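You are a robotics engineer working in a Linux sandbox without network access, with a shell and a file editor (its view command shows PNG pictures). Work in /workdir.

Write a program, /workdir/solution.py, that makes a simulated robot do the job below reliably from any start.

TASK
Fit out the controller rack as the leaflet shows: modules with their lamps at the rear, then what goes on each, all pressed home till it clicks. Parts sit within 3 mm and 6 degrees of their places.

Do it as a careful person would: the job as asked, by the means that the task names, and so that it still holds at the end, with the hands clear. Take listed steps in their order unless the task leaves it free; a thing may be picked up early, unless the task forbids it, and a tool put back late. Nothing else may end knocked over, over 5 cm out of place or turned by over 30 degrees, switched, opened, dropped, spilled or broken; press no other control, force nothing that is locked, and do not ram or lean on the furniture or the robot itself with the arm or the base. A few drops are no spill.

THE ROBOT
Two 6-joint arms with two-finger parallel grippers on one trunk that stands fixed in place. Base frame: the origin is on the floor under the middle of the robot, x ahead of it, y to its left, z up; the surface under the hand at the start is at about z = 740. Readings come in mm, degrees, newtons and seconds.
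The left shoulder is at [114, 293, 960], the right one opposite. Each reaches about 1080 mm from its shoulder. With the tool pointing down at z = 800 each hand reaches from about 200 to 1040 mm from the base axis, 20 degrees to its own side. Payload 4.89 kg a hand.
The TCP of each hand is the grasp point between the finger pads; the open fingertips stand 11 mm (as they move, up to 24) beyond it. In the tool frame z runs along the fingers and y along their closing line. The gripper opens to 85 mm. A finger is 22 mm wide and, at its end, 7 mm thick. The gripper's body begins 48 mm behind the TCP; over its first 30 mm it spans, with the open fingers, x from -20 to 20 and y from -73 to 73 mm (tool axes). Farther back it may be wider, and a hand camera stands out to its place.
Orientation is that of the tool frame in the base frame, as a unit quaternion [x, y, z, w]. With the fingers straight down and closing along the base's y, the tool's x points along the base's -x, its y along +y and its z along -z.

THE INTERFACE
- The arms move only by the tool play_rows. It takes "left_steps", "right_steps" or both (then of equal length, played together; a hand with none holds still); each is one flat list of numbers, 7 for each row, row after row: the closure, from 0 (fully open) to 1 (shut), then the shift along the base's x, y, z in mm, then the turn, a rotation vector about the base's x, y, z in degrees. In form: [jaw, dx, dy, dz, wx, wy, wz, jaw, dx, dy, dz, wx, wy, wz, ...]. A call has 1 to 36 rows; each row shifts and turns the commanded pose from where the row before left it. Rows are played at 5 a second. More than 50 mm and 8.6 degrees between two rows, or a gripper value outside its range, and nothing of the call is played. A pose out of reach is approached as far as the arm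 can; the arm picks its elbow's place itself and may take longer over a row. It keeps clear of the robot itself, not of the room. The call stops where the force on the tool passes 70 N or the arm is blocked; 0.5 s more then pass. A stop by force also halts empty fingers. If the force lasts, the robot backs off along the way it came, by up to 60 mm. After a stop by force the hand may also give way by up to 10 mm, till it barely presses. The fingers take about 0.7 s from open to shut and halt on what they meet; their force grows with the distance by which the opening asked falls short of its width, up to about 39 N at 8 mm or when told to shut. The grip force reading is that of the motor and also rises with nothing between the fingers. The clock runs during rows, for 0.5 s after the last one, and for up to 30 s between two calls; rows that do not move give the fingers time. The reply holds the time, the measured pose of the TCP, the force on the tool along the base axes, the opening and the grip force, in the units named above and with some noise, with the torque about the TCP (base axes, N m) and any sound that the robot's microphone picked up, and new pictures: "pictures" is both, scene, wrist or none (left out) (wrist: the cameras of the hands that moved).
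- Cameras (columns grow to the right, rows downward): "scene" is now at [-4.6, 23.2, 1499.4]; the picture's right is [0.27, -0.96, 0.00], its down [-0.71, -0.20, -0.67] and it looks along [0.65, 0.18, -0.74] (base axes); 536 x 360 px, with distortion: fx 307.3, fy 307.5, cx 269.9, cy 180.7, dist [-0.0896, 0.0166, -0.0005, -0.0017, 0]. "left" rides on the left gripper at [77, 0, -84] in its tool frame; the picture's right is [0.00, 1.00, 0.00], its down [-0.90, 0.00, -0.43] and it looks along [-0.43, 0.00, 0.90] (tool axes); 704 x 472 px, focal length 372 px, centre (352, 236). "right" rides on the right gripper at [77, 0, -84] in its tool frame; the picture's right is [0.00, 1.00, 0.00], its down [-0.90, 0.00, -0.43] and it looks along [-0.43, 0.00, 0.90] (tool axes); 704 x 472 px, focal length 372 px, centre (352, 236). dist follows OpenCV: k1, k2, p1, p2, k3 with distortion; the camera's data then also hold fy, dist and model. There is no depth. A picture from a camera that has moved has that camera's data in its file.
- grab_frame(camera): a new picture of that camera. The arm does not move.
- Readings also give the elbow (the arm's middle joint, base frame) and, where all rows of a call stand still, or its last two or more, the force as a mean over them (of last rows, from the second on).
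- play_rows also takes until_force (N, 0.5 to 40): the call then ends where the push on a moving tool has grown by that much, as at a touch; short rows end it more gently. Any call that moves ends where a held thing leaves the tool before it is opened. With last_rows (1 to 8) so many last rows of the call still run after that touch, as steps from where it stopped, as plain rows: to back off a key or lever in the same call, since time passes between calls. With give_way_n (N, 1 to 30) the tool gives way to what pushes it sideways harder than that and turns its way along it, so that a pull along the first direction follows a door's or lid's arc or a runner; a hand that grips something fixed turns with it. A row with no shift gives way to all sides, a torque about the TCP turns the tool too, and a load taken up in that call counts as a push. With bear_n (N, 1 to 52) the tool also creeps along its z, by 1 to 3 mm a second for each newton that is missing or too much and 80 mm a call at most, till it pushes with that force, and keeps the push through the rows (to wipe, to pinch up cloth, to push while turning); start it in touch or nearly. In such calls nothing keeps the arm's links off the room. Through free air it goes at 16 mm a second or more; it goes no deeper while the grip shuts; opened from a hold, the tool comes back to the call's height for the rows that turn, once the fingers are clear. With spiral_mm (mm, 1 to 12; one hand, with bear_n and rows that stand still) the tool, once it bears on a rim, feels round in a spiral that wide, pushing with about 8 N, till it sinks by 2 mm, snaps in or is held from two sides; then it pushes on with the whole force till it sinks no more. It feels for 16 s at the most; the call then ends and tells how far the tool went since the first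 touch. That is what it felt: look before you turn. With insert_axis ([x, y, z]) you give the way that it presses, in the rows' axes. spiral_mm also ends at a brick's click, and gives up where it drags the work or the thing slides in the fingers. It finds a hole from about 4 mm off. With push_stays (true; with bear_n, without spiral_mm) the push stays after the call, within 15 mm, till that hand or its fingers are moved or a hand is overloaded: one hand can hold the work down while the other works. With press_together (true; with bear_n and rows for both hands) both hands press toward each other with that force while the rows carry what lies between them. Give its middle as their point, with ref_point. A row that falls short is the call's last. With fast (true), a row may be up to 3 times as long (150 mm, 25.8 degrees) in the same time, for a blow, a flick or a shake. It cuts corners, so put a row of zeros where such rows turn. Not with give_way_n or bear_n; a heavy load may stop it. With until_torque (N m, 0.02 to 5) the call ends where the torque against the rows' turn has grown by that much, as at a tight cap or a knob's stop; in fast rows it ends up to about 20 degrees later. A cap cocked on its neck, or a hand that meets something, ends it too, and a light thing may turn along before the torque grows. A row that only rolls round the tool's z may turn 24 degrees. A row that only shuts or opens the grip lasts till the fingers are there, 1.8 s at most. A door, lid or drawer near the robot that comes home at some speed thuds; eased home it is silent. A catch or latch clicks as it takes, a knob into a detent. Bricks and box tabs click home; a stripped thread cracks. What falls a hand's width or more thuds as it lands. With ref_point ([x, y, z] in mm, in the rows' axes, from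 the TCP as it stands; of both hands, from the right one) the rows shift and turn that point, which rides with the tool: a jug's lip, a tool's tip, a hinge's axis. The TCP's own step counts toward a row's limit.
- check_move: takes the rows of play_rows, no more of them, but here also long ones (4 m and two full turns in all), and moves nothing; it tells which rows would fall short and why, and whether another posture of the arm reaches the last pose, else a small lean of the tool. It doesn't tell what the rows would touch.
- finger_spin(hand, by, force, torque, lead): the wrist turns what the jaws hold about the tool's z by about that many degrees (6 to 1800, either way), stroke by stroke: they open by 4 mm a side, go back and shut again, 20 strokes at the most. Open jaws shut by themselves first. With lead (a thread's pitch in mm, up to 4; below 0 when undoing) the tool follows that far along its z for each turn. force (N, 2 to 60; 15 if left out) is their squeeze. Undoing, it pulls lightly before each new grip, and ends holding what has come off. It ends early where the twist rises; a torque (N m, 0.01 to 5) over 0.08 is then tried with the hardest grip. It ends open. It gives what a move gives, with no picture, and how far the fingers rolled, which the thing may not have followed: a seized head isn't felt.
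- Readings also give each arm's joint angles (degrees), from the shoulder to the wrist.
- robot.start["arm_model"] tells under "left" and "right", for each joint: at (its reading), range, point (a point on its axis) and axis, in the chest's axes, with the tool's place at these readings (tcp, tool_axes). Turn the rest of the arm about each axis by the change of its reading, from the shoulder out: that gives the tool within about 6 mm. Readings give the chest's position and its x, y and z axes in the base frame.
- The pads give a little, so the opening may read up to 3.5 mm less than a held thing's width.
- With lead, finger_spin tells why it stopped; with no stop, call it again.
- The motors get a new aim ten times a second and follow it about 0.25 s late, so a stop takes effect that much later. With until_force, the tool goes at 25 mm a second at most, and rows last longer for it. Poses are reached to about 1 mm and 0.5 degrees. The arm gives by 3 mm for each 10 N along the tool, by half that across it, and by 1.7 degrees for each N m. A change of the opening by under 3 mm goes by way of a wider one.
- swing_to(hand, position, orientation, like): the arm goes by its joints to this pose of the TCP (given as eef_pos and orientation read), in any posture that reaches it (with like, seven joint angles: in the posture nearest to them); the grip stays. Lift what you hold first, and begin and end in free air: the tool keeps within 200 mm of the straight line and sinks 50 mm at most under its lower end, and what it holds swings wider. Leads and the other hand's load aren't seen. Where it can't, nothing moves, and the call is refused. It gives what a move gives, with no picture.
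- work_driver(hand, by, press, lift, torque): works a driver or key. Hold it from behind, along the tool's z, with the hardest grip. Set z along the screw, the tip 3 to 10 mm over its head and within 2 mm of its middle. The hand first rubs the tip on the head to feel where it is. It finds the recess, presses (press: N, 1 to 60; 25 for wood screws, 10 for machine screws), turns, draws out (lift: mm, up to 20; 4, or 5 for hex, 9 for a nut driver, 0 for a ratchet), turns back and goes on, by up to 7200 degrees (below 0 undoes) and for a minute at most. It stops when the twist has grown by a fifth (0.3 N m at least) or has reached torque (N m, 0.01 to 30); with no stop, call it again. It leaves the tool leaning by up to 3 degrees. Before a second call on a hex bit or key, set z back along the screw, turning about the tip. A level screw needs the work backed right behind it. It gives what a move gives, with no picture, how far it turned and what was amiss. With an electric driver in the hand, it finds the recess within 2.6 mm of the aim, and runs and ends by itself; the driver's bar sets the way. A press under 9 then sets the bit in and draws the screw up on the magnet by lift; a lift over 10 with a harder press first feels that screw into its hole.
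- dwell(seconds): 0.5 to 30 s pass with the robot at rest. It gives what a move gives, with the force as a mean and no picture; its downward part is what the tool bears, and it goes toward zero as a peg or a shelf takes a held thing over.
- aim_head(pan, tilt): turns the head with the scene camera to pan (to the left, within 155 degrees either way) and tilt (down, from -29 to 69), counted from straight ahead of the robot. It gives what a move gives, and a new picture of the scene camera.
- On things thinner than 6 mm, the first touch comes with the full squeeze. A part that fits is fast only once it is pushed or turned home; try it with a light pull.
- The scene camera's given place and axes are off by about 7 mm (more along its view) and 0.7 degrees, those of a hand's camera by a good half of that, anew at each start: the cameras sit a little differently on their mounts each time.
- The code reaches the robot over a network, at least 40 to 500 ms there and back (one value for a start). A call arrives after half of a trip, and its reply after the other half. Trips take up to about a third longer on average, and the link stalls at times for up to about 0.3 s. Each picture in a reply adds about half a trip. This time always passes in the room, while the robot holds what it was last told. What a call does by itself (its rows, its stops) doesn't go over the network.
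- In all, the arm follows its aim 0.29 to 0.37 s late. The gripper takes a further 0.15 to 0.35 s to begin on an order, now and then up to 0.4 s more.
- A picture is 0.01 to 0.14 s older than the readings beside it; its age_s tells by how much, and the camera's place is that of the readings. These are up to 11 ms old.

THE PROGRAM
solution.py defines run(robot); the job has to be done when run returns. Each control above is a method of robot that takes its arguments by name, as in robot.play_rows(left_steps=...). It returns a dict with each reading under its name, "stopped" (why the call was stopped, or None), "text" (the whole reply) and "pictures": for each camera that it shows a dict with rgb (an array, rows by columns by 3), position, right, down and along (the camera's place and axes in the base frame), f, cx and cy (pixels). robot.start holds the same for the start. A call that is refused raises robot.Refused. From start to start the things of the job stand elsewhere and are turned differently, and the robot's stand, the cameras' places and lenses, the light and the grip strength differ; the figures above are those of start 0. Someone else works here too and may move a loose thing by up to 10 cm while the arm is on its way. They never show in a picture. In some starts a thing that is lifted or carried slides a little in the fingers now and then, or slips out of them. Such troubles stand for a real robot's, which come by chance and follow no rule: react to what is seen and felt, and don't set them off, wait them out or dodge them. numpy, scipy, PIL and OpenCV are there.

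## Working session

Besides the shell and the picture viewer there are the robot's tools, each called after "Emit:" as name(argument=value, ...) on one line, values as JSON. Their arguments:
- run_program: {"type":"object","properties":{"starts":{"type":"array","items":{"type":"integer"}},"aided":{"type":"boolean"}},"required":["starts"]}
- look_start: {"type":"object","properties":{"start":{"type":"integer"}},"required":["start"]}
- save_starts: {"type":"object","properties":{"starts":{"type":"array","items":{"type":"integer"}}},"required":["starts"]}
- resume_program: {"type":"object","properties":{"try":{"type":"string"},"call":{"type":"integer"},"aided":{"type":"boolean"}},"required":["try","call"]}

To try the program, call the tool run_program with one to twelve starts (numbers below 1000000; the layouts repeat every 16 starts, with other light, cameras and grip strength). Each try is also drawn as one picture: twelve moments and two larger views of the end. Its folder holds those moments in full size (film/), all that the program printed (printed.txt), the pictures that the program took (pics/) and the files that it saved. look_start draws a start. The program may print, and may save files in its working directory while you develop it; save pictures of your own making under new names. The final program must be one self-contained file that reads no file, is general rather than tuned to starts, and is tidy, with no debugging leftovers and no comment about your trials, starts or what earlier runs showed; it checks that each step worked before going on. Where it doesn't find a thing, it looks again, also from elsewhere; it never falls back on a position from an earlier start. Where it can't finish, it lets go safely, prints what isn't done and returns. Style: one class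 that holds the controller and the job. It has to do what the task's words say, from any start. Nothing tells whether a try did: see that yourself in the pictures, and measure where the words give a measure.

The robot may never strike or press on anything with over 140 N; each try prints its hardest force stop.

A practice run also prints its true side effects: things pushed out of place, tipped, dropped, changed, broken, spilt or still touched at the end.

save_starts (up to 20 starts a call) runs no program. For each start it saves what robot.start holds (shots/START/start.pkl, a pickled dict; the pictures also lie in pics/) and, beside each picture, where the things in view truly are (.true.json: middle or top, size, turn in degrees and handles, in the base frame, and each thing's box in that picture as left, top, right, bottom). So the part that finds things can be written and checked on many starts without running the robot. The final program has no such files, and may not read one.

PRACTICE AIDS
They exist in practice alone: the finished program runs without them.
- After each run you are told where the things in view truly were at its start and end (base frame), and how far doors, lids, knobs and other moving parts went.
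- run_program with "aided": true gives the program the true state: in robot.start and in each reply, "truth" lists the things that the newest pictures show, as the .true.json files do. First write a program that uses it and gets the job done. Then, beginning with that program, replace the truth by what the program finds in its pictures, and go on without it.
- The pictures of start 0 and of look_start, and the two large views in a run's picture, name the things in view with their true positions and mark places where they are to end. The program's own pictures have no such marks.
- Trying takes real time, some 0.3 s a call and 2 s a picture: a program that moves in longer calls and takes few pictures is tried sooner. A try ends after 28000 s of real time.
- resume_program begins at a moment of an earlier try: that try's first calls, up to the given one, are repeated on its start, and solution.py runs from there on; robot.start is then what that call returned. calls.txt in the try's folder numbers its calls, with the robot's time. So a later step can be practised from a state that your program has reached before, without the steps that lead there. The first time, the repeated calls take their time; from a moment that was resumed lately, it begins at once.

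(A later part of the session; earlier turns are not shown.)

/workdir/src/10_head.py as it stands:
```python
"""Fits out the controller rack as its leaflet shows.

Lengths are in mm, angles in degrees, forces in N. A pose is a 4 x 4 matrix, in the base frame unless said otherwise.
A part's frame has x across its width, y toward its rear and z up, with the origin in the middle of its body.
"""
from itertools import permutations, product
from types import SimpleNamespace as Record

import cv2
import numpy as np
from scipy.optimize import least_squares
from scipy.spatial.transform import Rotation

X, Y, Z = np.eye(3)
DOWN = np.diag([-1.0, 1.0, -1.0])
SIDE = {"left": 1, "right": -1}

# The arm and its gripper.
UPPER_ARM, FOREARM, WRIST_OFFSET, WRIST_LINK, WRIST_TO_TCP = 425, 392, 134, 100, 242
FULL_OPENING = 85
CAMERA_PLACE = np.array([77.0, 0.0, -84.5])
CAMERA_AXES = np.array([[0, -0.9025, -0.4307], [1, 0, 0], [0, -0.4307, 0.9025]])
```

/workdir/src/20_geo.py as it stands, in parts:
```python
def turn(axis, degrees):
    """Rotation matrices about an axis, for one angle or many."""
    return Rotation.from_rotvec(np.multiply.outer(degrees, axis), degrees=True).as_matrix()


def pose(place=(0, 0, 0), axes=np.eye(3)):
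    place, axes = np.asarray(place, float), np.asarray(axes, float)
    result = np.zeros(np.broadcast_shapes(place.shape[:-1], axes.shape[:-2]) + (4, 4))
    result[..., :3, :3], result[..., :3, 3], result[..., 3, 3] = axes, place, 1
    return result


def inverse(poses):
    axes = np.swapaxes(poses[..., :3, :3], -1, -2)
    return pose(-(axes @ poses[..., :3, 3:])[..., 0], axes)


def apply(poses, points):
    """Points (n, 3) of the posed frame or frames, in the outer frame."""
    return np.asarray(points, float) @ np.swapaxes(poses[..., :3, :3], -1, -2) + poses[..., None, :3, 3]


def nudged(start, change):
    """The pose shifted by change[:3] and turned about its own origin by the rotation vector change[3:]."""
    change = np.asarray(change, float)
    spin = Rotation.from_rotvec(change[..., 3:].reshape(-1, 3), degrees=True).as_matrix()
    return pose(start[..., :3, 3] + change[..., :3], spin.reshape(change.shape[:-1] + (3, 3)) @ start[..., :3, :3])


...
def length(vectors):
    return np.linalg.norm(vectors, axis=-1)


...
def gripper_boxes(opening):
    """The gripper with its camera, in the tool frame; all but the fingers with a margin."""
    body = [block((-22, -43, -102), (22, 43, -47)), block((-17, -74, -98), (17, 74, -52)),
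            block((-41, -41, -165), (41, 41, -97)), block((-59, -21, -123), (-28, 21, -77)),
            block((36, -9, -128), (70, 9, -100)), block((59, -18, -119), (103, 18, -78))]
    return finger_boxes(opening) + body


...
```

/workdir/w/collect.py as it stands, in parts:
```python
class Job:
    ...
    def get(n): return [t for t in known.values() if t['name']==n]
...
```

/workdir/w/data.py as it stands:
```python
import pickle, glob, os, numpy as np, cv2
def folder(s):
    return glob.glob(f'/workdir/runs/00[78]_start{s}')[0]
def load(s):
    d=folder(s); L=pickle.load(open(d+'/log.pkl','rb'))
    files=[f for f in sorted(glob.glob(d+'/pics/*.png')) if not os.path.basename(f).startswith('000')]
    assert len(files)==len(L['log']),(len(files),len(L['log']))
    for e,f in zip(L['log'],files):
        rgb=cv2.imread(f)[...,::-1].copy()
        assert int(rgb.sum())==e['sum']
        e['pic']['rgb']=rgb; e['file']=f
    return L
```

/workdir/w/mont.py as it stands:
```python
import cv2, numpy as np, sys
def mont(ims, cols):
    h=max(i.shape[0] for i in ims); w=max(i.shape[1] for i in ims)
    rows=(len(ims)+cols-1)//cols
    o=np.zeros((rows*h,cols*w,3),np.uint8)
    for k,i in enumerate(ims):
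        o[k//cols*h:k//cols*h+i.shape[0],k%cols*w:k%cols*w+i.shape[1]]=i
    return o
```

View /workdir/w/a.png

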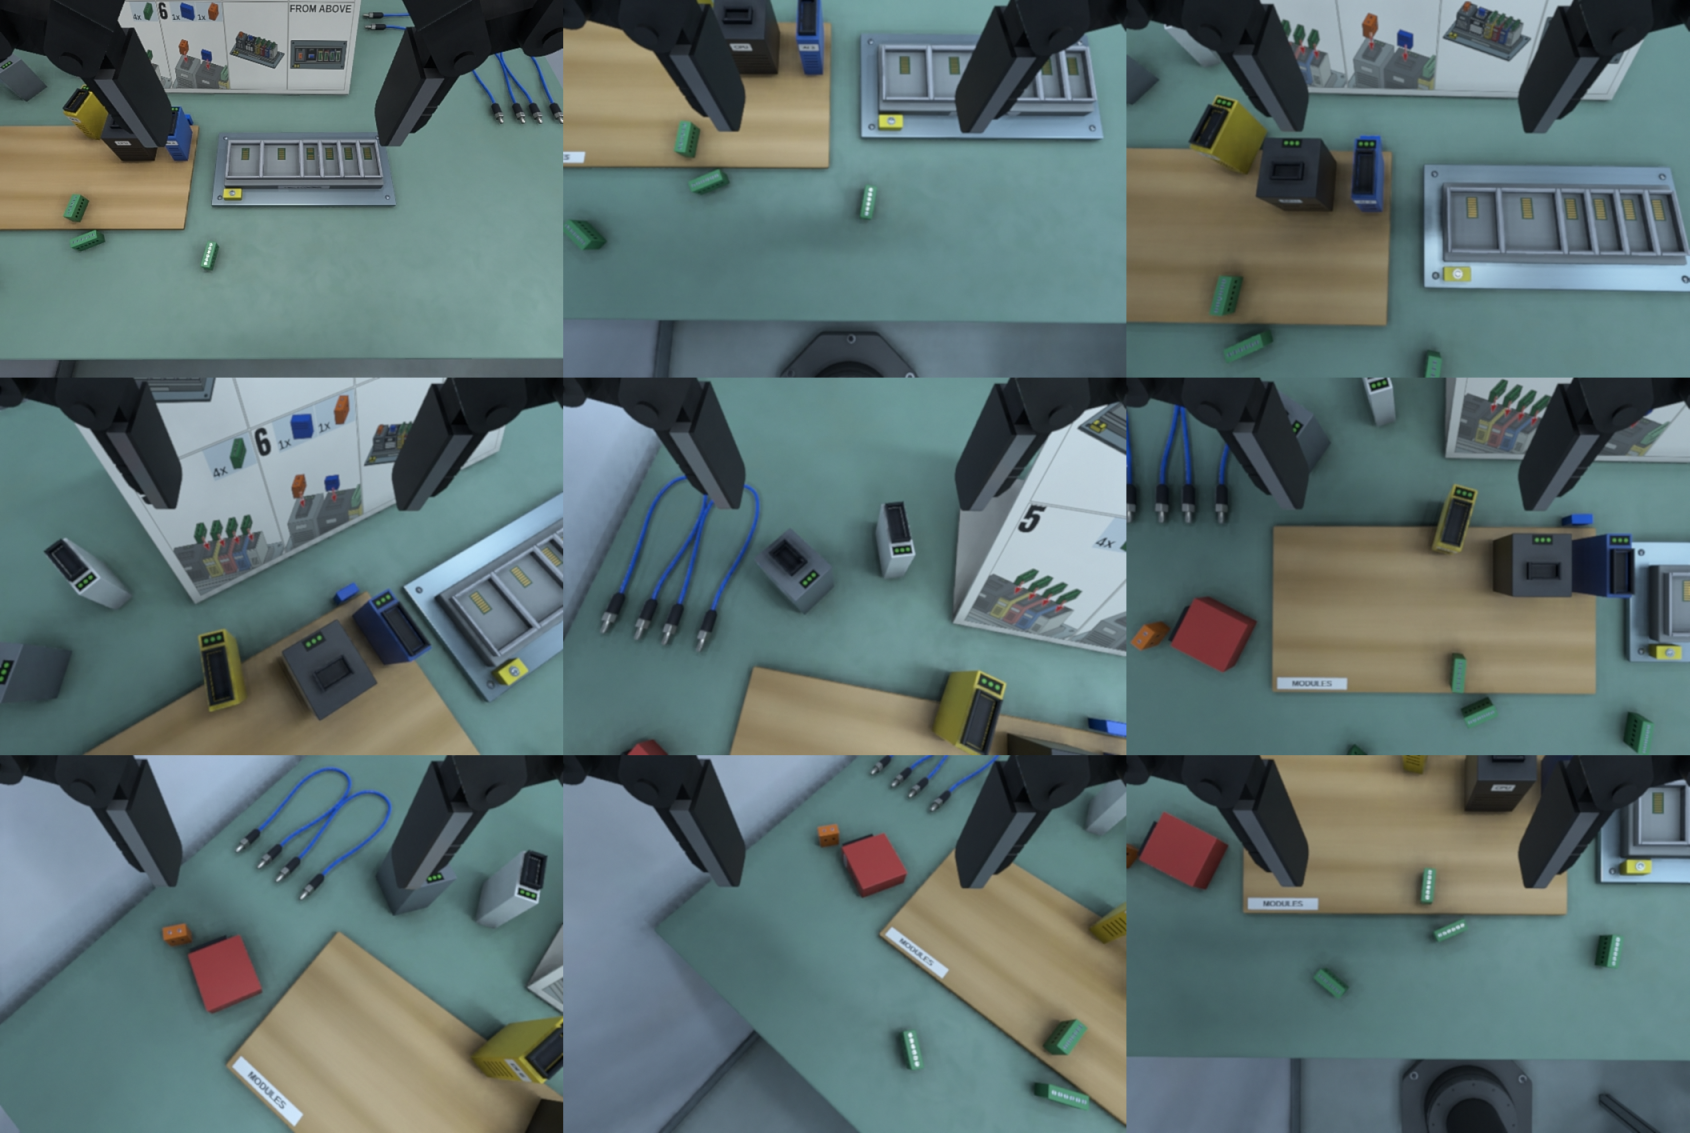

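View /workdir/w/b.png

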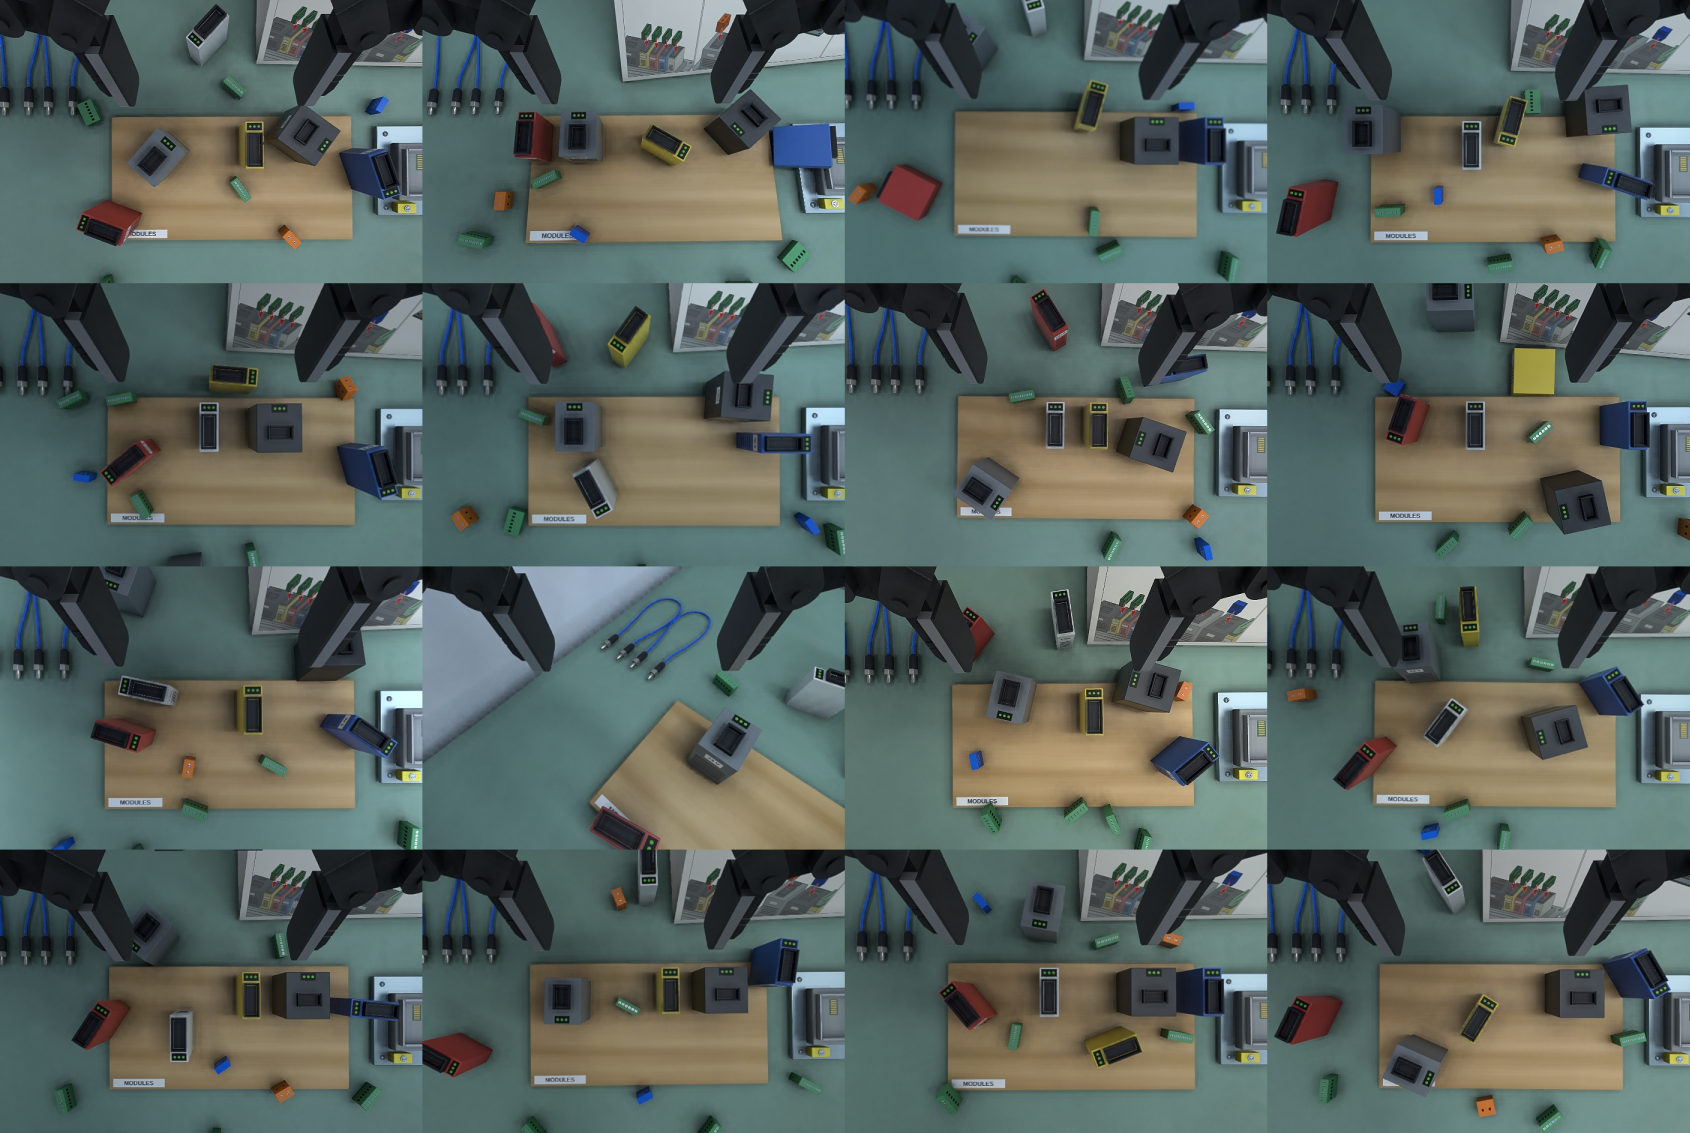

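```bash
cd /workdir/w; cat > c1.py <<'EOF'
import sys; sys.path.insert(0,'/workdir/w')
exec(open('../src/10_head.py').read()); exec(open('../src/20_geo.py').read())
from data import *
import pickle
def cam(p):
    R=Rotation.from_matrix(np.stack([p['right'],p['down'],p['along']],1)).as_matrix()
    return R,np.array(p['position']),p['f']
def proj(c,P):
    q=(P-c[1])@c[0]; return q[...,:2]/q[...,2:]*c[2]+[351.5,235.5]
C=np.array(list(product((-.5,.5),repeat=3)))
fm=None
for s in range(16):
    L=load(s)
    out=[]
    for e in L['log']:
        im=e['pic']['rgb'].astype(np.float32)
        l=np.log(cv2.GaussianBlur(im,(0,0),2)+3)
        a=l[...,0]-l[...,1]; b=l[...,2]-l[...,1]
        m=(a<-0.12)&(a>-0.6)&(b>-0.25)&(b<0.12)&(im[...,1]>60)
        out.append((e['h'][0],np.median(a[m]),np.median(b[m]),np.median(im[...,1][m]),im.mean(),m.mean()))
    if s<4:
        print(s,' '.join('%s %.2f %.2f %d %d|'%o[:5] for o in out))
    else:
        for h in 'lr':
            o=np.array([x[1:] for x in out if x[0]==h][:12]); print(s,h,np.round(np.median(o,0),2),np.round(o.std(0),2))
EOF
python c1.py
```

```text
0 r -0.24 -0.03 135 116| r -0.24 -0.03 135 109| r -0.24 -0.03 153 128| r -0.23 -0.02 145 127| r -0.24 -0.03 140 115| l -0.24 -0.02 136 103| l -0.25 -0.03 108 90| l -0.24 -0.02 134 111| l -0.25 -0.02 129 102| l -0.24 -0.02 119 94| l -0.24 -0.03 128 100| l -0.24 -0.03 118 102| l -0.25 -0.03 104 88| l -0.25 -0.02 116 94| l -0.26 -0.02 101 88| l -0.24 -0.02 112 95| l -0.24 -0.02 113 92| l -0.23 -0.02 125 92| l -0.25 -0.03 110 84| l -0.24 -0.03 107 93|
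1 r -0.23 -0.06 137 102| r -0.23 -0.06 117 89| r -0.24 -0.07 125 101| r -0.23 -0.06 117 96| r -0.24 -0.06 125 96| l -0.27 -0.01 156 118| l -0.28 -0.02 125 107| l -0.27 -0.01 142 114| l -0.28 -0.01 128 99| l -0.27 -0.01 129 104| l -0.27 -0.02 133 103| l -0.27 -0.02 112 109| l -0.27 -0.01 119 110| l -0.27 -0.02 112 98| l -0.28 -0.01 108 97| l -0.26 -0.01 129 113| l -0.27 -0.01 115 99| l -0.27 -0.01 121 96| l -0.28 -0.01 105 87| l -0.28 -0.01 105 89|
2 r -0.24 -0.03 144 112| r -0.24 -0.03 131 104| r -0.25 -0.04 127 103| r -0.24 -0.03 124 102| r -0.24 -0.04 128 98| l -0.30 0.01 138 111| l -0.31 0.01 123 110| l -0.30 0.01 140 124| l -0.31 0.01 136 112| l -0.30 0.01 129 108| l -0.30 0.01 123 103| l -0.30 0.01 116 106| l -0.31 0.01 122 112| l -0.31 0.01 108 92| l -0.31 0.01 122 112| l -0.30 0.01 125 108| l -0.30 0.02 110 97| l -0.29 0.01 125 95| l -0.29 0.01 141 115| l -0.29 0.01 116 97|
3 r -0.21 -0.04 142 120| r -0.21 -0.04 150 120| r -0.22 -0.04 150 125| r -0.21 -0.03 139 119| r -0.21 -0.04 158 128| l -0.29 0.00 116 92| l -0.30 -0.00 98 88| l -0.28 0.00 121 106| l -0.29 0.00 125 103| l -0.28 0.00 117 96| l -0.28 -0.00 122 99| l -0.29 -0.00 112 100| l -0.30 -0.00 100 84| l -0.29 -0.00 110 93| l -0.30 0.00 95 83| l -0.28 0.01 111 96| l -0.29 0.01 94 80| l -0.30 0.00 113 88| l -0.29 0.01 118 86| l -0.29 0.00 99 91|
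4 l [ -0.28  -0.   103.5   91.58   0.55] [0.01 0.   8.42 5.93 0.06]
4 r [-2.7000e-01 -2.0000e-02  1.3200e+02  1.1021e+02  6.2000e-01] [0.01 0.   3.67 3.93 0.05]
5 l [-3.000e-01  1.000e-02  1.110e+02  9.701e+01  5.700e-01] [0.01 0.   9.19 7.18 0.07]
5 r [-2.400e-01 -1.000e-02  1.290e+02  1.082e+02  5.800e-01] [0.   0.   4.59 5.13 0.06]
6 l [-2.400e-01 -2.000e-02  1.215e+02  9.861e+01  5.300e-01] [0.   0.   8.27 7.11 0.06]
6 r [-2.1000e-01 -8.0000e-02  1.2600e+02  1.0323e+02  5.7000e-01] [ 0.    0.   10.34  7.6   0.03]
7 l [ -0.27  -0.   112.5   96.39   0.54] [1.000e-02 0.000e+00 1.026e+01 8.380e+00 6.000e-02]
7 r [-2.7000e-01 -2.0000e-02  1.3800e+02  1.1964e+02  6.2000e-01] [0.   0.   3.88 2.55 0.03]
8 l [ -0.27  -0.   119.   104.17   0.55] [ 0.    0.   12.12  8.22  0.06]
8 r [-2.400e-01 -1.000e-02  1.190e+02  9.375e+01  5.600e-01] [0.   0.   5.66 6.73 0.05]
9 l [-2.9000e-01 -1.0000e-02  1.2350e+02  1.0369e+02  6.3000e-01] [0.01 0.   8.41 6.27 0.08]
9 r [-2.700e-01 -2.000e-02  1.200e+02  9.745e+01  5.700e-01] [0.   0.   2.79 4.76 0.05]
10 l [-2.300e-01 -7.000e-02  1.190e+02  9.706e+01  5.000e-01] [0.   0.   7.81 3.99 0.06]
10 r [ -0.31   0.   129.   110.37   0.67] [0.   0.   5.84 4.33 0.04]
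11 l [-2.7000e-01 -3.0000e-02  1.2150e+02  1.0261e+02  5.6000e-01] [1.000e-02 0.000e+00 1.143e+01 7.310e+00 7.000e-02]
11 r [-2.4000e-01 -5.0000e-02  1.5400e+02  1.2902e+02  6.2000e-01] [0.   0.   6.18 6.77 0.03]
12 l [-2.800e-01 -1.000e-02  1.105e+02  9.231e+01  5.400e-01] [0.   0.   9.1  6.03 0.07]
12 r [-2.5000e-01 -3.0000e-02  1.4300e+02  1.1642e+02  5.8000e-01] [0.   0.   5.75 4.19 0.04]
13 l [-2.700e-01 -3.000e-02  1.135e+02  9.222e+01  5.400e-01] [0.   0.   7.31 6.32 0.06]
13 r [-2.6000e-01 -3.0000e-02  1.3600e+02  1.1062e+02  5.9000e-01] [0.   0.   7.55 8.03 0.03]
14 l [-2.500e-01 -4.000e-02  1.165e+02  9.882e+01  5.300e-01] [ 0.    0.   10.15  7.52  0.08]
14 r [-2.500e-01 -6.000e-02  1.170e+02  9.809e+01  6.100e-01] [0.   0.   5.48 5.26 0.04]
15 l [-2.4000e-01 -3.0000e-02  1.3300e+02  1.0688e+02  5.1000e-01] [ 0.    0.   11.08  9.77  0.08]
15 r [-2.200e-01 -5.000e-02  1.340e+02  1.063e+02  5.700e-01] [0.   0.   7.45 5.84 0.02]
```

```bash
cd /workdir/w; cat > c2.py <<'EOF'
import sys; sys.path.insert(0,'/workdir/w')
exec(open('../src/10_head.py').read()); exec(open('../src/20_geo.py').read())
from data import *
import pickle
def cam(p):
    R=Rotation.from_matrix(np.stack([p['right'],p['down'],p['along']],1)).as_matrix()
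    return R,np.array(p['position']),p['f']
def proj(c,P):
    q=(P-c[1])@c[0]; return q[...,:2]/q[...,2:]*c[2]+[351.5,235.5]
C=np.array(list(product((-.5,.5),repeat=3)))
# finger mask from the per-pixel maximum
acc=[]
for s in range(0,16,2):
    L=load(s); acc+= [e['pic']['rgb'][...,1] for e in L['log']]
fm=np.percentile(np.array(acc),30,axis=0)<62
fm=cv2.dilate(fm.astype(np.uint8),np.ones((25,25)))>0
out={}
rng=np.random.default_rng(0)
for s in range(16):
    L=load(s)
    T=[t for t in L['truth']]
    for e in L['log']:
        if e['tag']=='first': continue
        im=cv2.GaussianBlur(e['pic']['rgb'].astype(np.float32),(0,0),0.7)
        l=np.log(im+3); a=l[...,0]-l[...,1]; b=l[...,2]-l[...,1]
        m=(a<-0.12)&(a>-0.45)&(b>-0.2)&(b<0.1)&(im[...,1]>60)
        if m.mean()<0.15: continue
        ref=np.median(im[m],0); im=im*(np.array([92,120,118])/ref)
        c=cam(e['pic'])
        def mask(t,grow):
            F=pose(t['centre'],turn(Z,t['yaw'])); P=apply(F,C*(np.array(t['size'])+2*grow))
            M=np.zeros((472,704),np.uint8)
            if ((P-c[1])@c[0])[:,2].min()<20: return M>0
            cv2.fillConvexPoly(M,cv2.convexHull(np.clip(proj(c,P),-3000,3000).astype(np.int32)),1); return M>0
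        big={}
        for i,t in enumerate(T):
            if 'size' not in t: continue
            tt=dict(t)
            if t.get('tilt',0)!=0: tt['size']=[max(t['size'])*1.2]*3
            if 'leaflet' in t['name']: tt['size']=[430,200,270]
            if 'yaw' not in t: tt['yaw']=0; tt['size']=[max(t['size'])]*3
            big[i]=mask(tt,6)
        for i,t in enumerate(T):
            if i not in big or t.get('tilt',0)!=0 or 'hose' in t['name'] or 'leaflet' in t['name']: continue
            M=mask(t,-3.5 if 'board' not in t['name'] else -3)&~fm
            for k in big:
                if k!=i and ('board' not in T[k]['name']): M&=~big[k]
            px=im[M]
            if len(px): out.setdefault(t['name'],[]).append(px[rng.integers(len(px),size=min(len(px)//4+1,400))])
        r=[t for t in T if t['name']=='controller rack'][0]['centre']
        M=mask(dict(centre=[r[0]+100,r[1]+100,740],yaw=0,size=[660,1180,0]),0) if False else None
        g=np.array([r[0],r[1],740])+rng.uniform([-240,-300,0],[300,700,0],(1500,3)); q=(g-c[1])@c[0]; g=g[q[:,2]>50]
        uv=np.round(proj(c,g)).astype(int); ok=(uv>=0).all(1)&(uv<[704,472]).all(1); uv=uv[ok]
        bad=fm.copy()
        for k in big: bad|=big[k]
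        uv=uv[~bad[uv[:,1],uv[:,0]]]
        out.setdefault('table',[]).append(im[uv[:,1],uv[:,0]])
out={k:np.concatenate(v) for k,v in out.items()}
pickle.dump(out,open('col.pkl','wb'))
print({k:len(v) for k,v in out.items()})
EOF
python c2.py; cat > c3.py <<'EOF'
import pickle,numpy as np,cv2
from mont import mont
out=pickle.load(open('col.pkl','rb'))
ims=[]
for k,px in out.items():
    l=np.log(px+12); a=l[:,0]-l[:,1]; b=l[:,2]-l[:,1]; v=l.mean(1)
    H=np.histogram2d(b,a,bins=300,range=[(-1.5,1.5),(-1.5,1.5)])[0]
    H2=np.histogram2d(v,a,bins=(120,300),range=[(2.5,5.7),(-1.5,1.5)])[0]
    H=np.vstack([H,H2[::-1]])
    im=cv2.applyColorMap((np.log1p(H)/np.log1p(H.max())*255).astype(np.uint8),cv2.COLORMAP_INFERNO)
    for t in range(0,300,50): im[:,t]|=60; im[t]|=60
    im[300]=255; im[:,-1]=255
    cv2.putText(im,k,(5,15),0,0.5,(255,255,255)); ims.append(im)
cv2.imwrite('a.png',mont(ims,5))
EOF
python c3.py
```

```text
{'analogue module': 67293, 'controller rack': 88115, 'module board': 104497, 'table': 62074, 'processor module': 59345, 'memory cartridge': 10208, 'power module': 39651, 'power connector': 12795, 'input module': 40694, 'counter module': 44185, 'terminal block': 50185, 'output module': 29379}
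```

View /workdir/w/a.png

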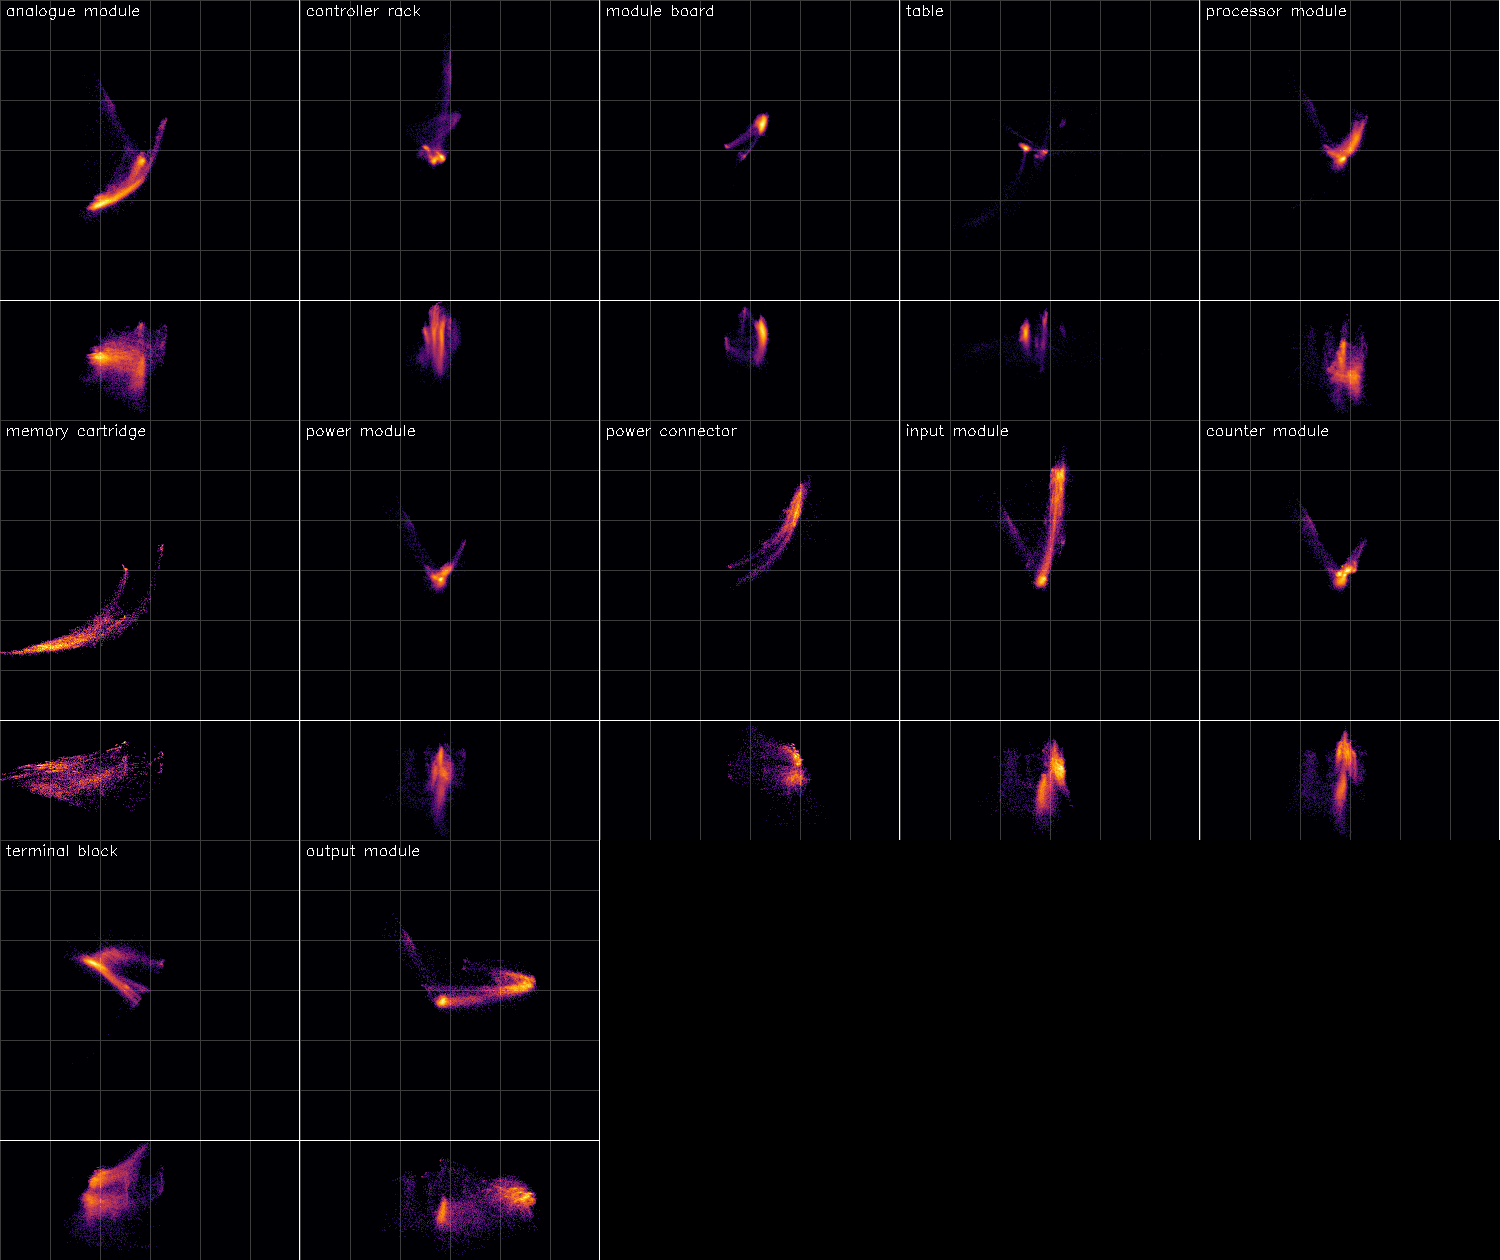

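```bash
cd /workdir/w; cat > c4.py <<'EOF'
import pickle,numpy as np,cv2
from mont import mont
from data import *
out=pickle.load(open('col.pkl','rb'))
HUES={"bench":((-0.25,-0.03),(-0.22,-0.01),0.035),"board":((0.10,-0.24),(0.14,-0.31),0.045),
"grey":((-0.11,0.11),(0.03,-0.05),0.06),"blue":((-0.33,0.42),(-1.4,1.0),0.12),"yellow":((0.04,-0.6),(0.1,-1.1),0.1),
"orange":((0.42,-0.5),(0.55,-0.9),0.1),"red":((0.4,0.0),(0.85,-0.05),0.12),"green":((-0.42,-0.2),(-0.7,-0.35),0.07),"lamp":((-0.3,-0.42),(-0.5,-0.75),0.08)}
def lab(px):
    l=np.log(px+12); ab=np.stack([l[...,0]-l[...,1],l[...,2]-l[...,1]],-1); D=[]
    for p,q,r in HUES.values():
        p=np.array(p);d=np.array(q)-p; t=np.clip((ab-p)@d/(d@d),0,1); D.append(np.linalg.norm(ab-p-t[...,None]*d,axis=-1)/r)
    return np.argmin(D,0),np.min(D,0)
print(' '*20,list(HUES))
for k,px in out.items():
    l,d=lab(px); print('%20s'%k,np.round(np.bincount(l,minlength=9)/len(l),2), np.round((d>2.5).mean(),2))
pal=np.array([[40,70,60],[150,120,80],[200,200,200],[0,0,255],[255,255,0],[255,128,0],[255,0,0],[0,180,0],[255,0,255]],np.uint8)
ims=[]
for s,i in [(0,13),(1,13),(2,11),(4,10),(7,12),(12,13)]:
    e=load(s)['log'][i]
    im=cv2.GaussianBlur(e['pic']['rgb'].astype(np.float32),(0,0),0.7)
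    l=np.log(im+3); a=l[...,0]-l[...,1]; b=l[...,2]-l[...,1]
    m=(a<-0.12)&(a>-0.45)&(b>-0.2)&(b<0.1)&(im[...,1]>60)
    im=im*(np.array([92,120,118])/np.median(im[m],0))
    ims.append(pal[lab(im)[0]][::-1,::-1,::-1])
cv2.imwrite('a.png',mont(ims,2))
EOF
python c4.py
```

```text
                     ['bench', 'board', 'grey', 'blue', 'yellow', 'orange', 'red', 'green', 'lamp']
     analogue module [0.   0.01 0.17 0.8  0.   0.   0.   0.   0.01] 0.0
     controller rack [0.09 0.01 0.86 0.   0.03 0.   0.   0.   0.01] 0.02
        module board [0.01 0.97 0.02 0.   0.   0.   0.   0.   0.  ] 0.0
               table [0.89 0.   0.1  0.01 0.   0.   0.   0.   0.  ] 0.0
    processor module [0.03 0.07 0.89 0.   0.   0.   0.   0.   0.01] 0.0
    memory cartridge [0.02 0.01 0.01 0.96 0.   0.   0.   0.   0.  ] 0.01
        power module [0.02 0.01 0.96 0.   0.   0.   0.   0.   0.01] 0.0
     power connector [0.01 0.03 0.04 0.   0.   0.87 0.05 0.   0.  ] 0.0
        input module [0.   0.05 0.28 0.   0.64 0.   0.   0.   0.02] 0.02
      counter module [0.01 0.01 0.95 0.   0.   0.   0.   0.01 0.02] 0.0
      terminal block [0.09 0.01 0.03 0.   0.   0.   0.   0.77 0.09] 0.01
       output module [0.01 0.   0.26 0.   0.   0.   0.71 0.   0.02] 0.02
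```

View /workdir/w/a.png

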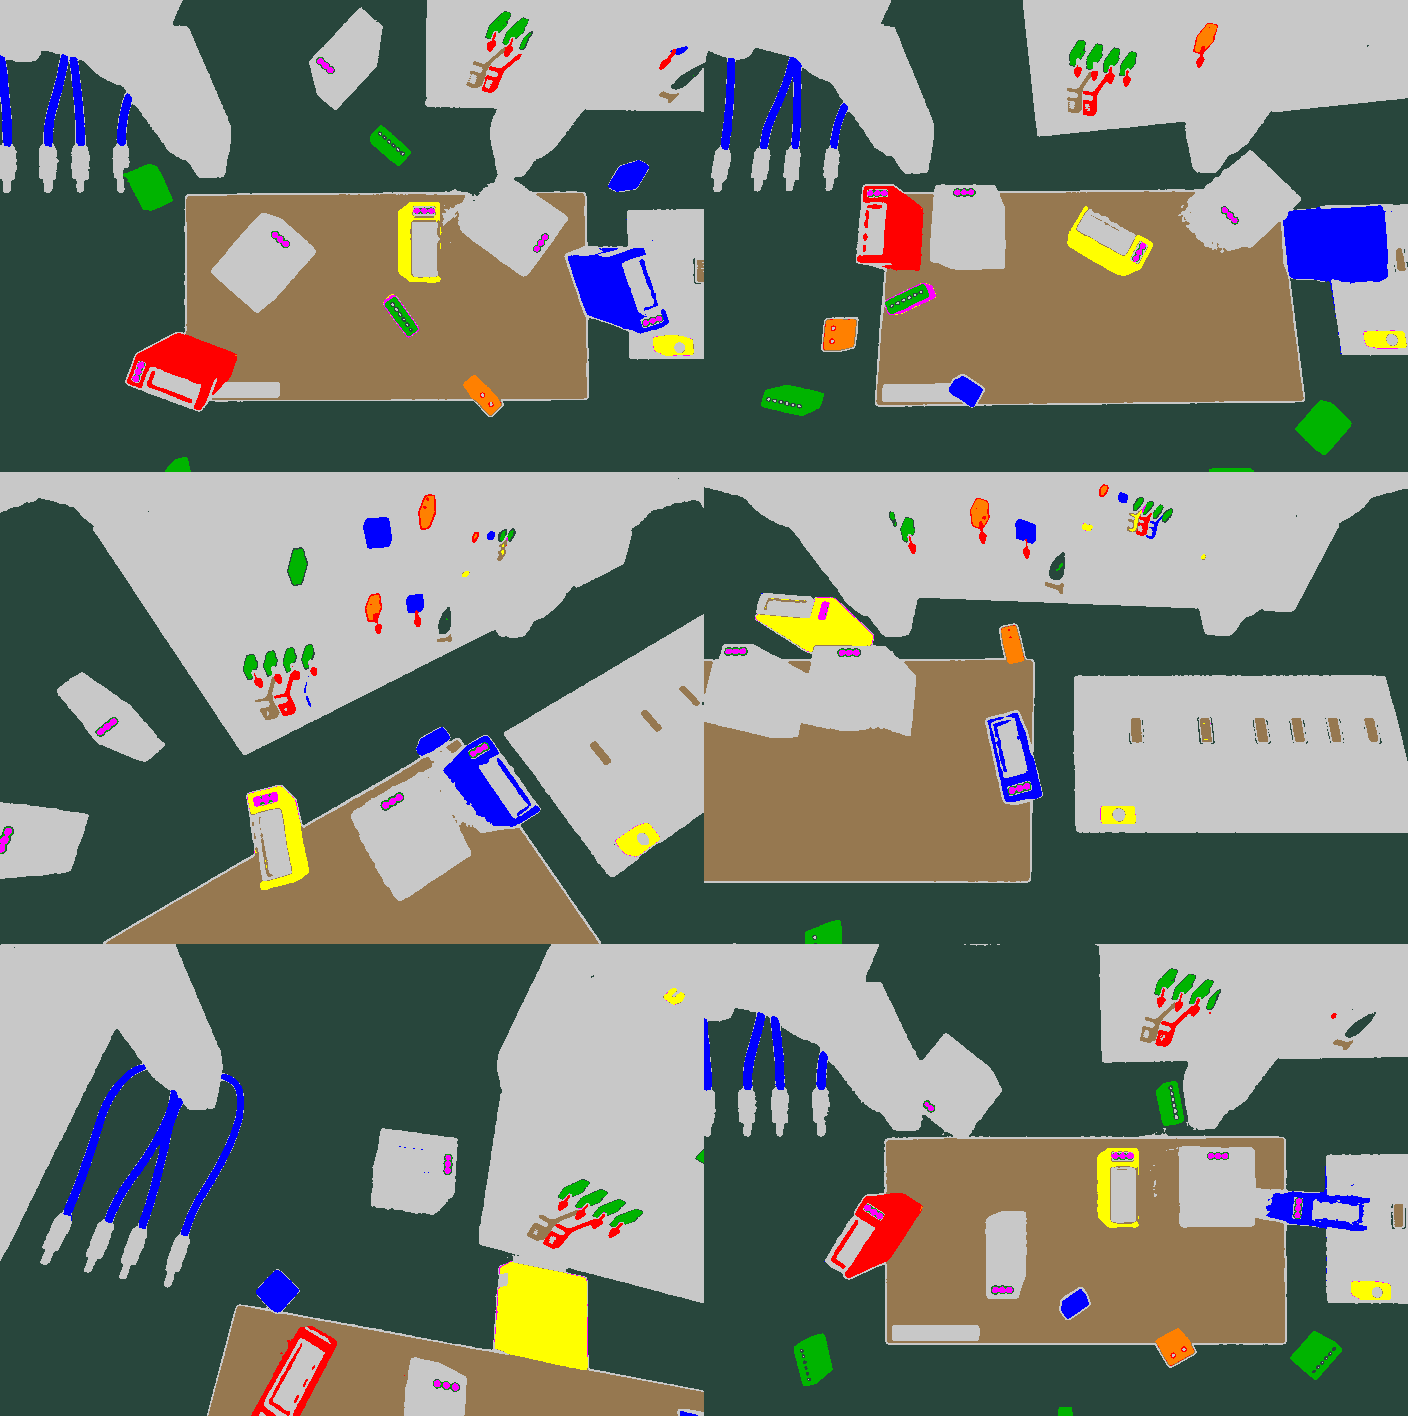

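```bash
cd /workdir; cat > src/30_see.py <<'EOF'


def hue_table():
    """The nearest of the HUES for each cell of a grid over log(red / green) and log(blue / green)."""
    cells = (np.stack(np.mgrid[:400, :400], -1) - 199.5) / 100
    distances = []
    for start, end, spread in HUES.values():
        way = np.subtract(end, start)
        share = np.clip((cells - start) @ way / (way @ way), 0, 1)
        distances.append(length(cells - start - share[..., None] * way) / spread)
    return np.argmin(distances, 0).astype(np.uint8)


def tones(rgb):
    logs = np.log(rgb + 7)
    return logs[..., ::2] - logs[..., 1:2]


def bench_colour(rgb):
    """The bench top's colour in a picture, or None if too little of it shows."""
    bench = (length(tones(rgb) - HUES["bench"][0]) < 0.11) & (rgb[..., 1] > 45)
    return np.median(rgb[bench], 0) if bench.mean() > 0.12 else None


def labelled(view, *names):
    return np.isin(view.labels, [list(HUES).index(name) for name in names])


def project(view, points):
    local = (points - view.frame[:3, 3]) @ view.frame[:3, :3]
    return local[..., :2] / np.maximum(local[..., 2:], 5) * view.focal + view.centre


def on_level(view, pixels, height):
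    """Where the rays through the pixels meet a level plane."""
    rays = np.insert((pixels - view.centre) / view.focal, 2, 1, -1) @ view.frame[:3, :3].T
    return view.frame[:3, 3] + rays * ((height - view.frame[2, 3]) / np.minimum(rays[..., 2:], -1e-3))


def sample(image, pixels, border=cv2.BORDER_CONSTANT):
    """The image's values at pixels (..., 2); zero beyond its border unless that is replicated."""
    flat = np.clip(pixels, -2e4, 2e4).reshape(-1, 2).astype(np.float32)
    rows = np.resize(flat, (len(flat) // 256 + 1, 256, 2))
    values = cv2.remap(image.astype(np.float32, copy=False), rows, None, cv2.INTER_LINEAR, borderMode=border)
    return values.reshape(-1, *image.shape[2:])[:len(flat)].reshape(pixels.shape[:-1] + image.shape[2:])


def covered(view, boxes, margin=0.0):
    """The pixels that the boxes cover."""
    mask = np.zeros(view.labels.shape, np.uint8)
    for frame, half in boxes:
        outline = np.clip(project(view, apply(frame, CORNERS * (half + margin))), -2e4, 2e4)
        cv2.fillConvexPoly(mask, cv2.convexHull(np.round(outline).astype(np.int32)), 1)
    return mask > 0


def pad_places(view, height):
    """The middles of all blobs that might be the rack's contact pads, as pixels and on the pads' level."""
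    gold = cv2.morphologyEx(labelled(view, "board", "yellow", "lamp", "green").astype(np.uint8), cv2.MORPH_CLOSE, None)
    count, blobs, stats, middles = cv2.connectedComponentsWithStats(gold)
    strength, pixels = -tones(view.rgb)[..., 1], []
    for blob in range(1, count):
        left, top, wide, high, area = stats[blob]
        ray = on_level(view, middles[blob], height) - view.frame[:3, 3]
        window = np.s_[max(top - 4, 0):top + high + 4, max(left - 4, 0):left + wide + 4]
        size = area * (ray @ view.frame[:3, 2]) ** 3 / -ray[2] / view.focal ** 2
        whole = blobs[window].shape == (high + 8, wide + 8) and not view.blind[window].any()
        if whole and 0.3 < size / PAD_AREA < 1.5:
            near = cv2.dilate((blobs[window] == blob).astype(np.uint8), None, iterations=3)
            low, full = np.median(strength[window][near == 0]), np.median(strength[window][blobs[window] == blob])
            moments = cv2.moments(np.clip((strength[window] - low) / (full - low) * 2 - 0.3, 0, 1) * near)
            pixels.append(np.array([moments["m10"], moments["m01"]]) / max(moments["m00"], 1e-6) + (left - 4, top - 4))
    pixels = np.reshape(pixels, (-1, 2))
    return pixels, on_level(view, pixels, height)


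def rack_in(view, level):
    """The rack's frame from the pattern of its contact pads, with their numbers and pixels; None if it doesn't show."""
    pixels, places = pad_places(view, level + PADS[0, 2])
    best, least = None, np.inf
    for (one, two), (first, second) in product(permutations(range(len(places)), 2), combinations(range(6), 2)):
        way = places[two] - places[one]
        if second - first > 2 and abs(length(way) / (PADS[second, 0] - PADS[first, 0]) - 1) < 0.05:
            axes = turn(Z, np.degrees(np.arctan2(way[1], way[0])))
            rack = pose((places[one] + places[two]) / 2 - axes @ (PADS[first] + PADS[second]) / 2, axes)
            gaps = length(apply(rack, PADS)[:, None] - places)
            met = gaps.min(1) < 4
            misfit = np.minimum(gaps.min(1), 4).sum() - 4 * (~met).sum() * (sample(~view.blind, project(view, apply(rack, PADS)))[~met] < 0.5).all()
            if met.sum() >= 4 and met[:2].any() and misfit < least:
                best, least = Record(rack=rack, pads=PADS[met], pixels=pixels[gaps.argmin(1)[met]]), misfit
    return best
EOF
cat > w/t1.py <<'EOF'
import sys; sys.path.insert(0,'/workdir/w')
exec(open('../src/10_head.py').read()); from itertools import combinations
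HUES={"bench":((-0.265,-0.03),(-0.235,-0.01),0.035),"board":((0.10,-0.24),(0.15,-0.33),0.05),
"grey":((-0.11,0.11),(0.03,-0.05),0.06),"blue":((-0.35,0.44),(-1.6,1.05),0.12),"yellow":((0.04,-0.65),(0.1,-1.3),0.1),
"orange":((0.45,-0.55),(0.6,-1.0),0.1),"red":((0.42,0.0),(0.95,-0.05),0.12),"green":((-0.45,-0.21),(-0.8,-0.38),0.07),"lamp":((-0.33,-0.48),(-0.55,-0.85),0.08)}
CORNERS=np.array(list(product((-1.,1.),repeat=3))); PAD_AREA=264
PADS=np.array([[x,13,24.] for x in (-87,-32.2,11.6,40.4,69.2,98.0)])
exec(open('../src/20_geo.py').read()); exec(open('../src/30_see.py').read())
from data import *
TAB=hue_table()
def view(e):
    p=e['pic']; rgb=cv2.GaussianBlur(p['rgb'].astype(np.float32),(0,0),0.7)
    c=bench_colour(rgb); rgb=rgb*(np.float32([92,120,118])/c)
    cell=np.clip(tones(rgb)*100+200,0,399).astype(int)
    given=pose(p['position'],Rotation.from_matrix(np.stack([p['right'],p['down'],p['along']],1)).as_matrix())
    v=Record(rgb=rgb,labels=TAB[cell[...,0],cell[...,1]],given=given,frame=given,focal=p['f'],f0=p['f'],centre=np.array([p['cx'],p['cy']])-0.5)
    tool=given@inverse(pose(CAMERA_PLACE,CAMERA_AXES))
    v.blind=covered(v,[(tool@f,h) for f,h in gripper_boxes(e['w'])[:11]],2.5)
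    return v
if __name__=='__main__':
  for s in range(16):
    L=load(s); r=[t for t in L['truth'] if t['name']=='controller rack'][0]['centre']
    for h in ('right','left'):
        obs=[]
        for e in L['log']:
            if e['h']!=h or e['tag'] not in('first','rack'): continue
            v=view(e); m=rack_in(v,740)
            if m is None: print(s,h,e['tag'],'none'); continue
            obs.append((v,m))
        r0=obs[0][1].rack
        def res(x):
            rack=nudged(r0,[*x[:3],0,0,x[3]]); out=[]
            for v,m in obs:
                v.frame=v.given@nudged(np.eye(4),x[4:10]); v.focal=v.f0+x[10]
                out.append((project(v,apply(rack,m.pads))-m.pixels).ravel())
            return np.concatenate(out+[x[4:]/[3,3,4,.4,.4,.4,2]*0.25])
        o=least_squares(res,np.zeros(11),loss='soft_l1',f_scale=0.4); x=o.x
        rack=nudged(r0,[*x[:3],0,0,x[3]])
        print(s,h[0],[len(m.pads) for v,m in obs],'err',np.round(rack[:3,3]-[r[0],r[1],740],2),'yaw %.2f'%np.degrees(np.arctan2(rack[1,0],rack[0,0])),'rms %.2f'%o.fun[:-7].std(),np.round(x[4:],1))
EOF
cd w; python t1.py
```

```text
0 r [6, 6, 6, 6, 6] err [-0.05 -0.3  -0.36] yaw -89.87 rms 0.14 [ 0.9 -1.4  2.1  0.   0.1 -0.1  0.9]
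0 l [6, 6, 6, 6] err [-0.22 -0.33  0.57] yaw -89.90 rms 0.16 [ 2.   2.  -1.9 -0.   0.4  0.   1.1]
1 r [6, 6, 6, 6, 6] err [ 0.21  0.54 -0.97] yaw -90.05 rms 0.16 [ 3.5  2.3 -0.7  0.6  0.2 -0.3  0.7]
1 l [6, 6, 6, 6] err [-0.11  0.61 -0.38] yaw -89.67 rms 0.14 [ 1.4 -0.5 -3.9 -0.2 -0.  -0.1 -0. ]
2 r [6, 6, 6, 6, 6] err [ 0.27 -0.21 -1.07] yaw -90.03 rms 0.15 [-3.8  3.  -2.  -0.2  0.1  0.2  0.3]
2 l [6, 6, 6, 6] err [ 0.25 -0.79 -0.09] yaw -90.03 rms 0.10 [ 1.1 -0.7  0.9  0.2  0.2 -0.4  0.9]
3 r [6, 6, 6, 6, 6] err [-0.24  0.17 -0.9 ] yaw -90.17 rms 0.18 [ 0.3 -0.7 -2.4 -0.2 -0.1  0.2  1.1]
3 l [6, 6, 6, 6] err [-0.06  0.45 -0.34] yaw -89.89 rms 0.08 [-1.8 -0.6  6.5 -0.3 -0.5 -0.2  0.4]
4 r [5, 6, 6, 6, 6] err [ 0.13 -0.27 -1.18] yaw -89.90 rms 0.17 [ 3.4 -0.6 -1.4  0.5  0.  -0.2 -0.2]
4 l [5, 6, 6, 6] err [-0.27 -0.47  0.09] yaw -89.71 rms 0.16 [ 0.6 -0.1  6.7  0.1 -0.  -0.3  1.1]
5 r [6, 6, 6, 6, 6] err [ 0.06 -0.03 -1.2 ] yaw -89.84 rms 0.17 [-2.2 -2.  -1.6 -0.  -0.1 -0.2  0.7]
5 left rack none
5 left rack none
5 left rack none
5 left rack noneTraceback (most recent call last):
  File "/workdir/w/t1.py", line 30, in <module>
    r0=obs[0][1].rack
       ~~~^^^
IndexError: list index out of range
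```

```bash
cd /workdir/w; cat > t2.py <<'EOF'
from t1 import *
from mont import mont
pal=np.array([[40,70,60],[150,120,80],[200,200,200],[0,0,255],[255,255,0],[255,128,0],[255,0,0],[0,180,0],[255,0,255]],np.uint8)
L=load(5); ims=[]
for i in (5,6):
    v=view(L['log'][i]); a=pal[v.labels]; a[v.blind]//=2; b=np.clip(v.rgb,0,255).astype(np.uint8); b[v.blind,0]+=40
    ims+=[a[::-1,::-1,::-1],b[::-1,::-1,::-1]]
    print(pad_places(v,764)[1].round(1))
cv2.imwrite('a.png',mont(ims,2))
EOF
python t2.py
```

```text
[[ 556.7  -46.6  764. ]
 [ 557.2 -242.8  764. ]
 [ 557.1 -212.1  764. ]
 [ 557.1 -181.5  764. ]
 [ 557.  -150.9  764. ]
 [ 556.8 -104.5  764. ]]
[[ 561.3 -240.9  764. ]
 [ 561.2 -210.6  764. ]
 [ 561.2 -180.3  764. ]
 [ 561.3 -150.   764. ]
 [ 561.3 -104.   764. ]
 [ 800.5 -201.1  764. ]
 [ 799.7 -189.   764. ]
 [ 561.3  -46.4  764. ]]
```

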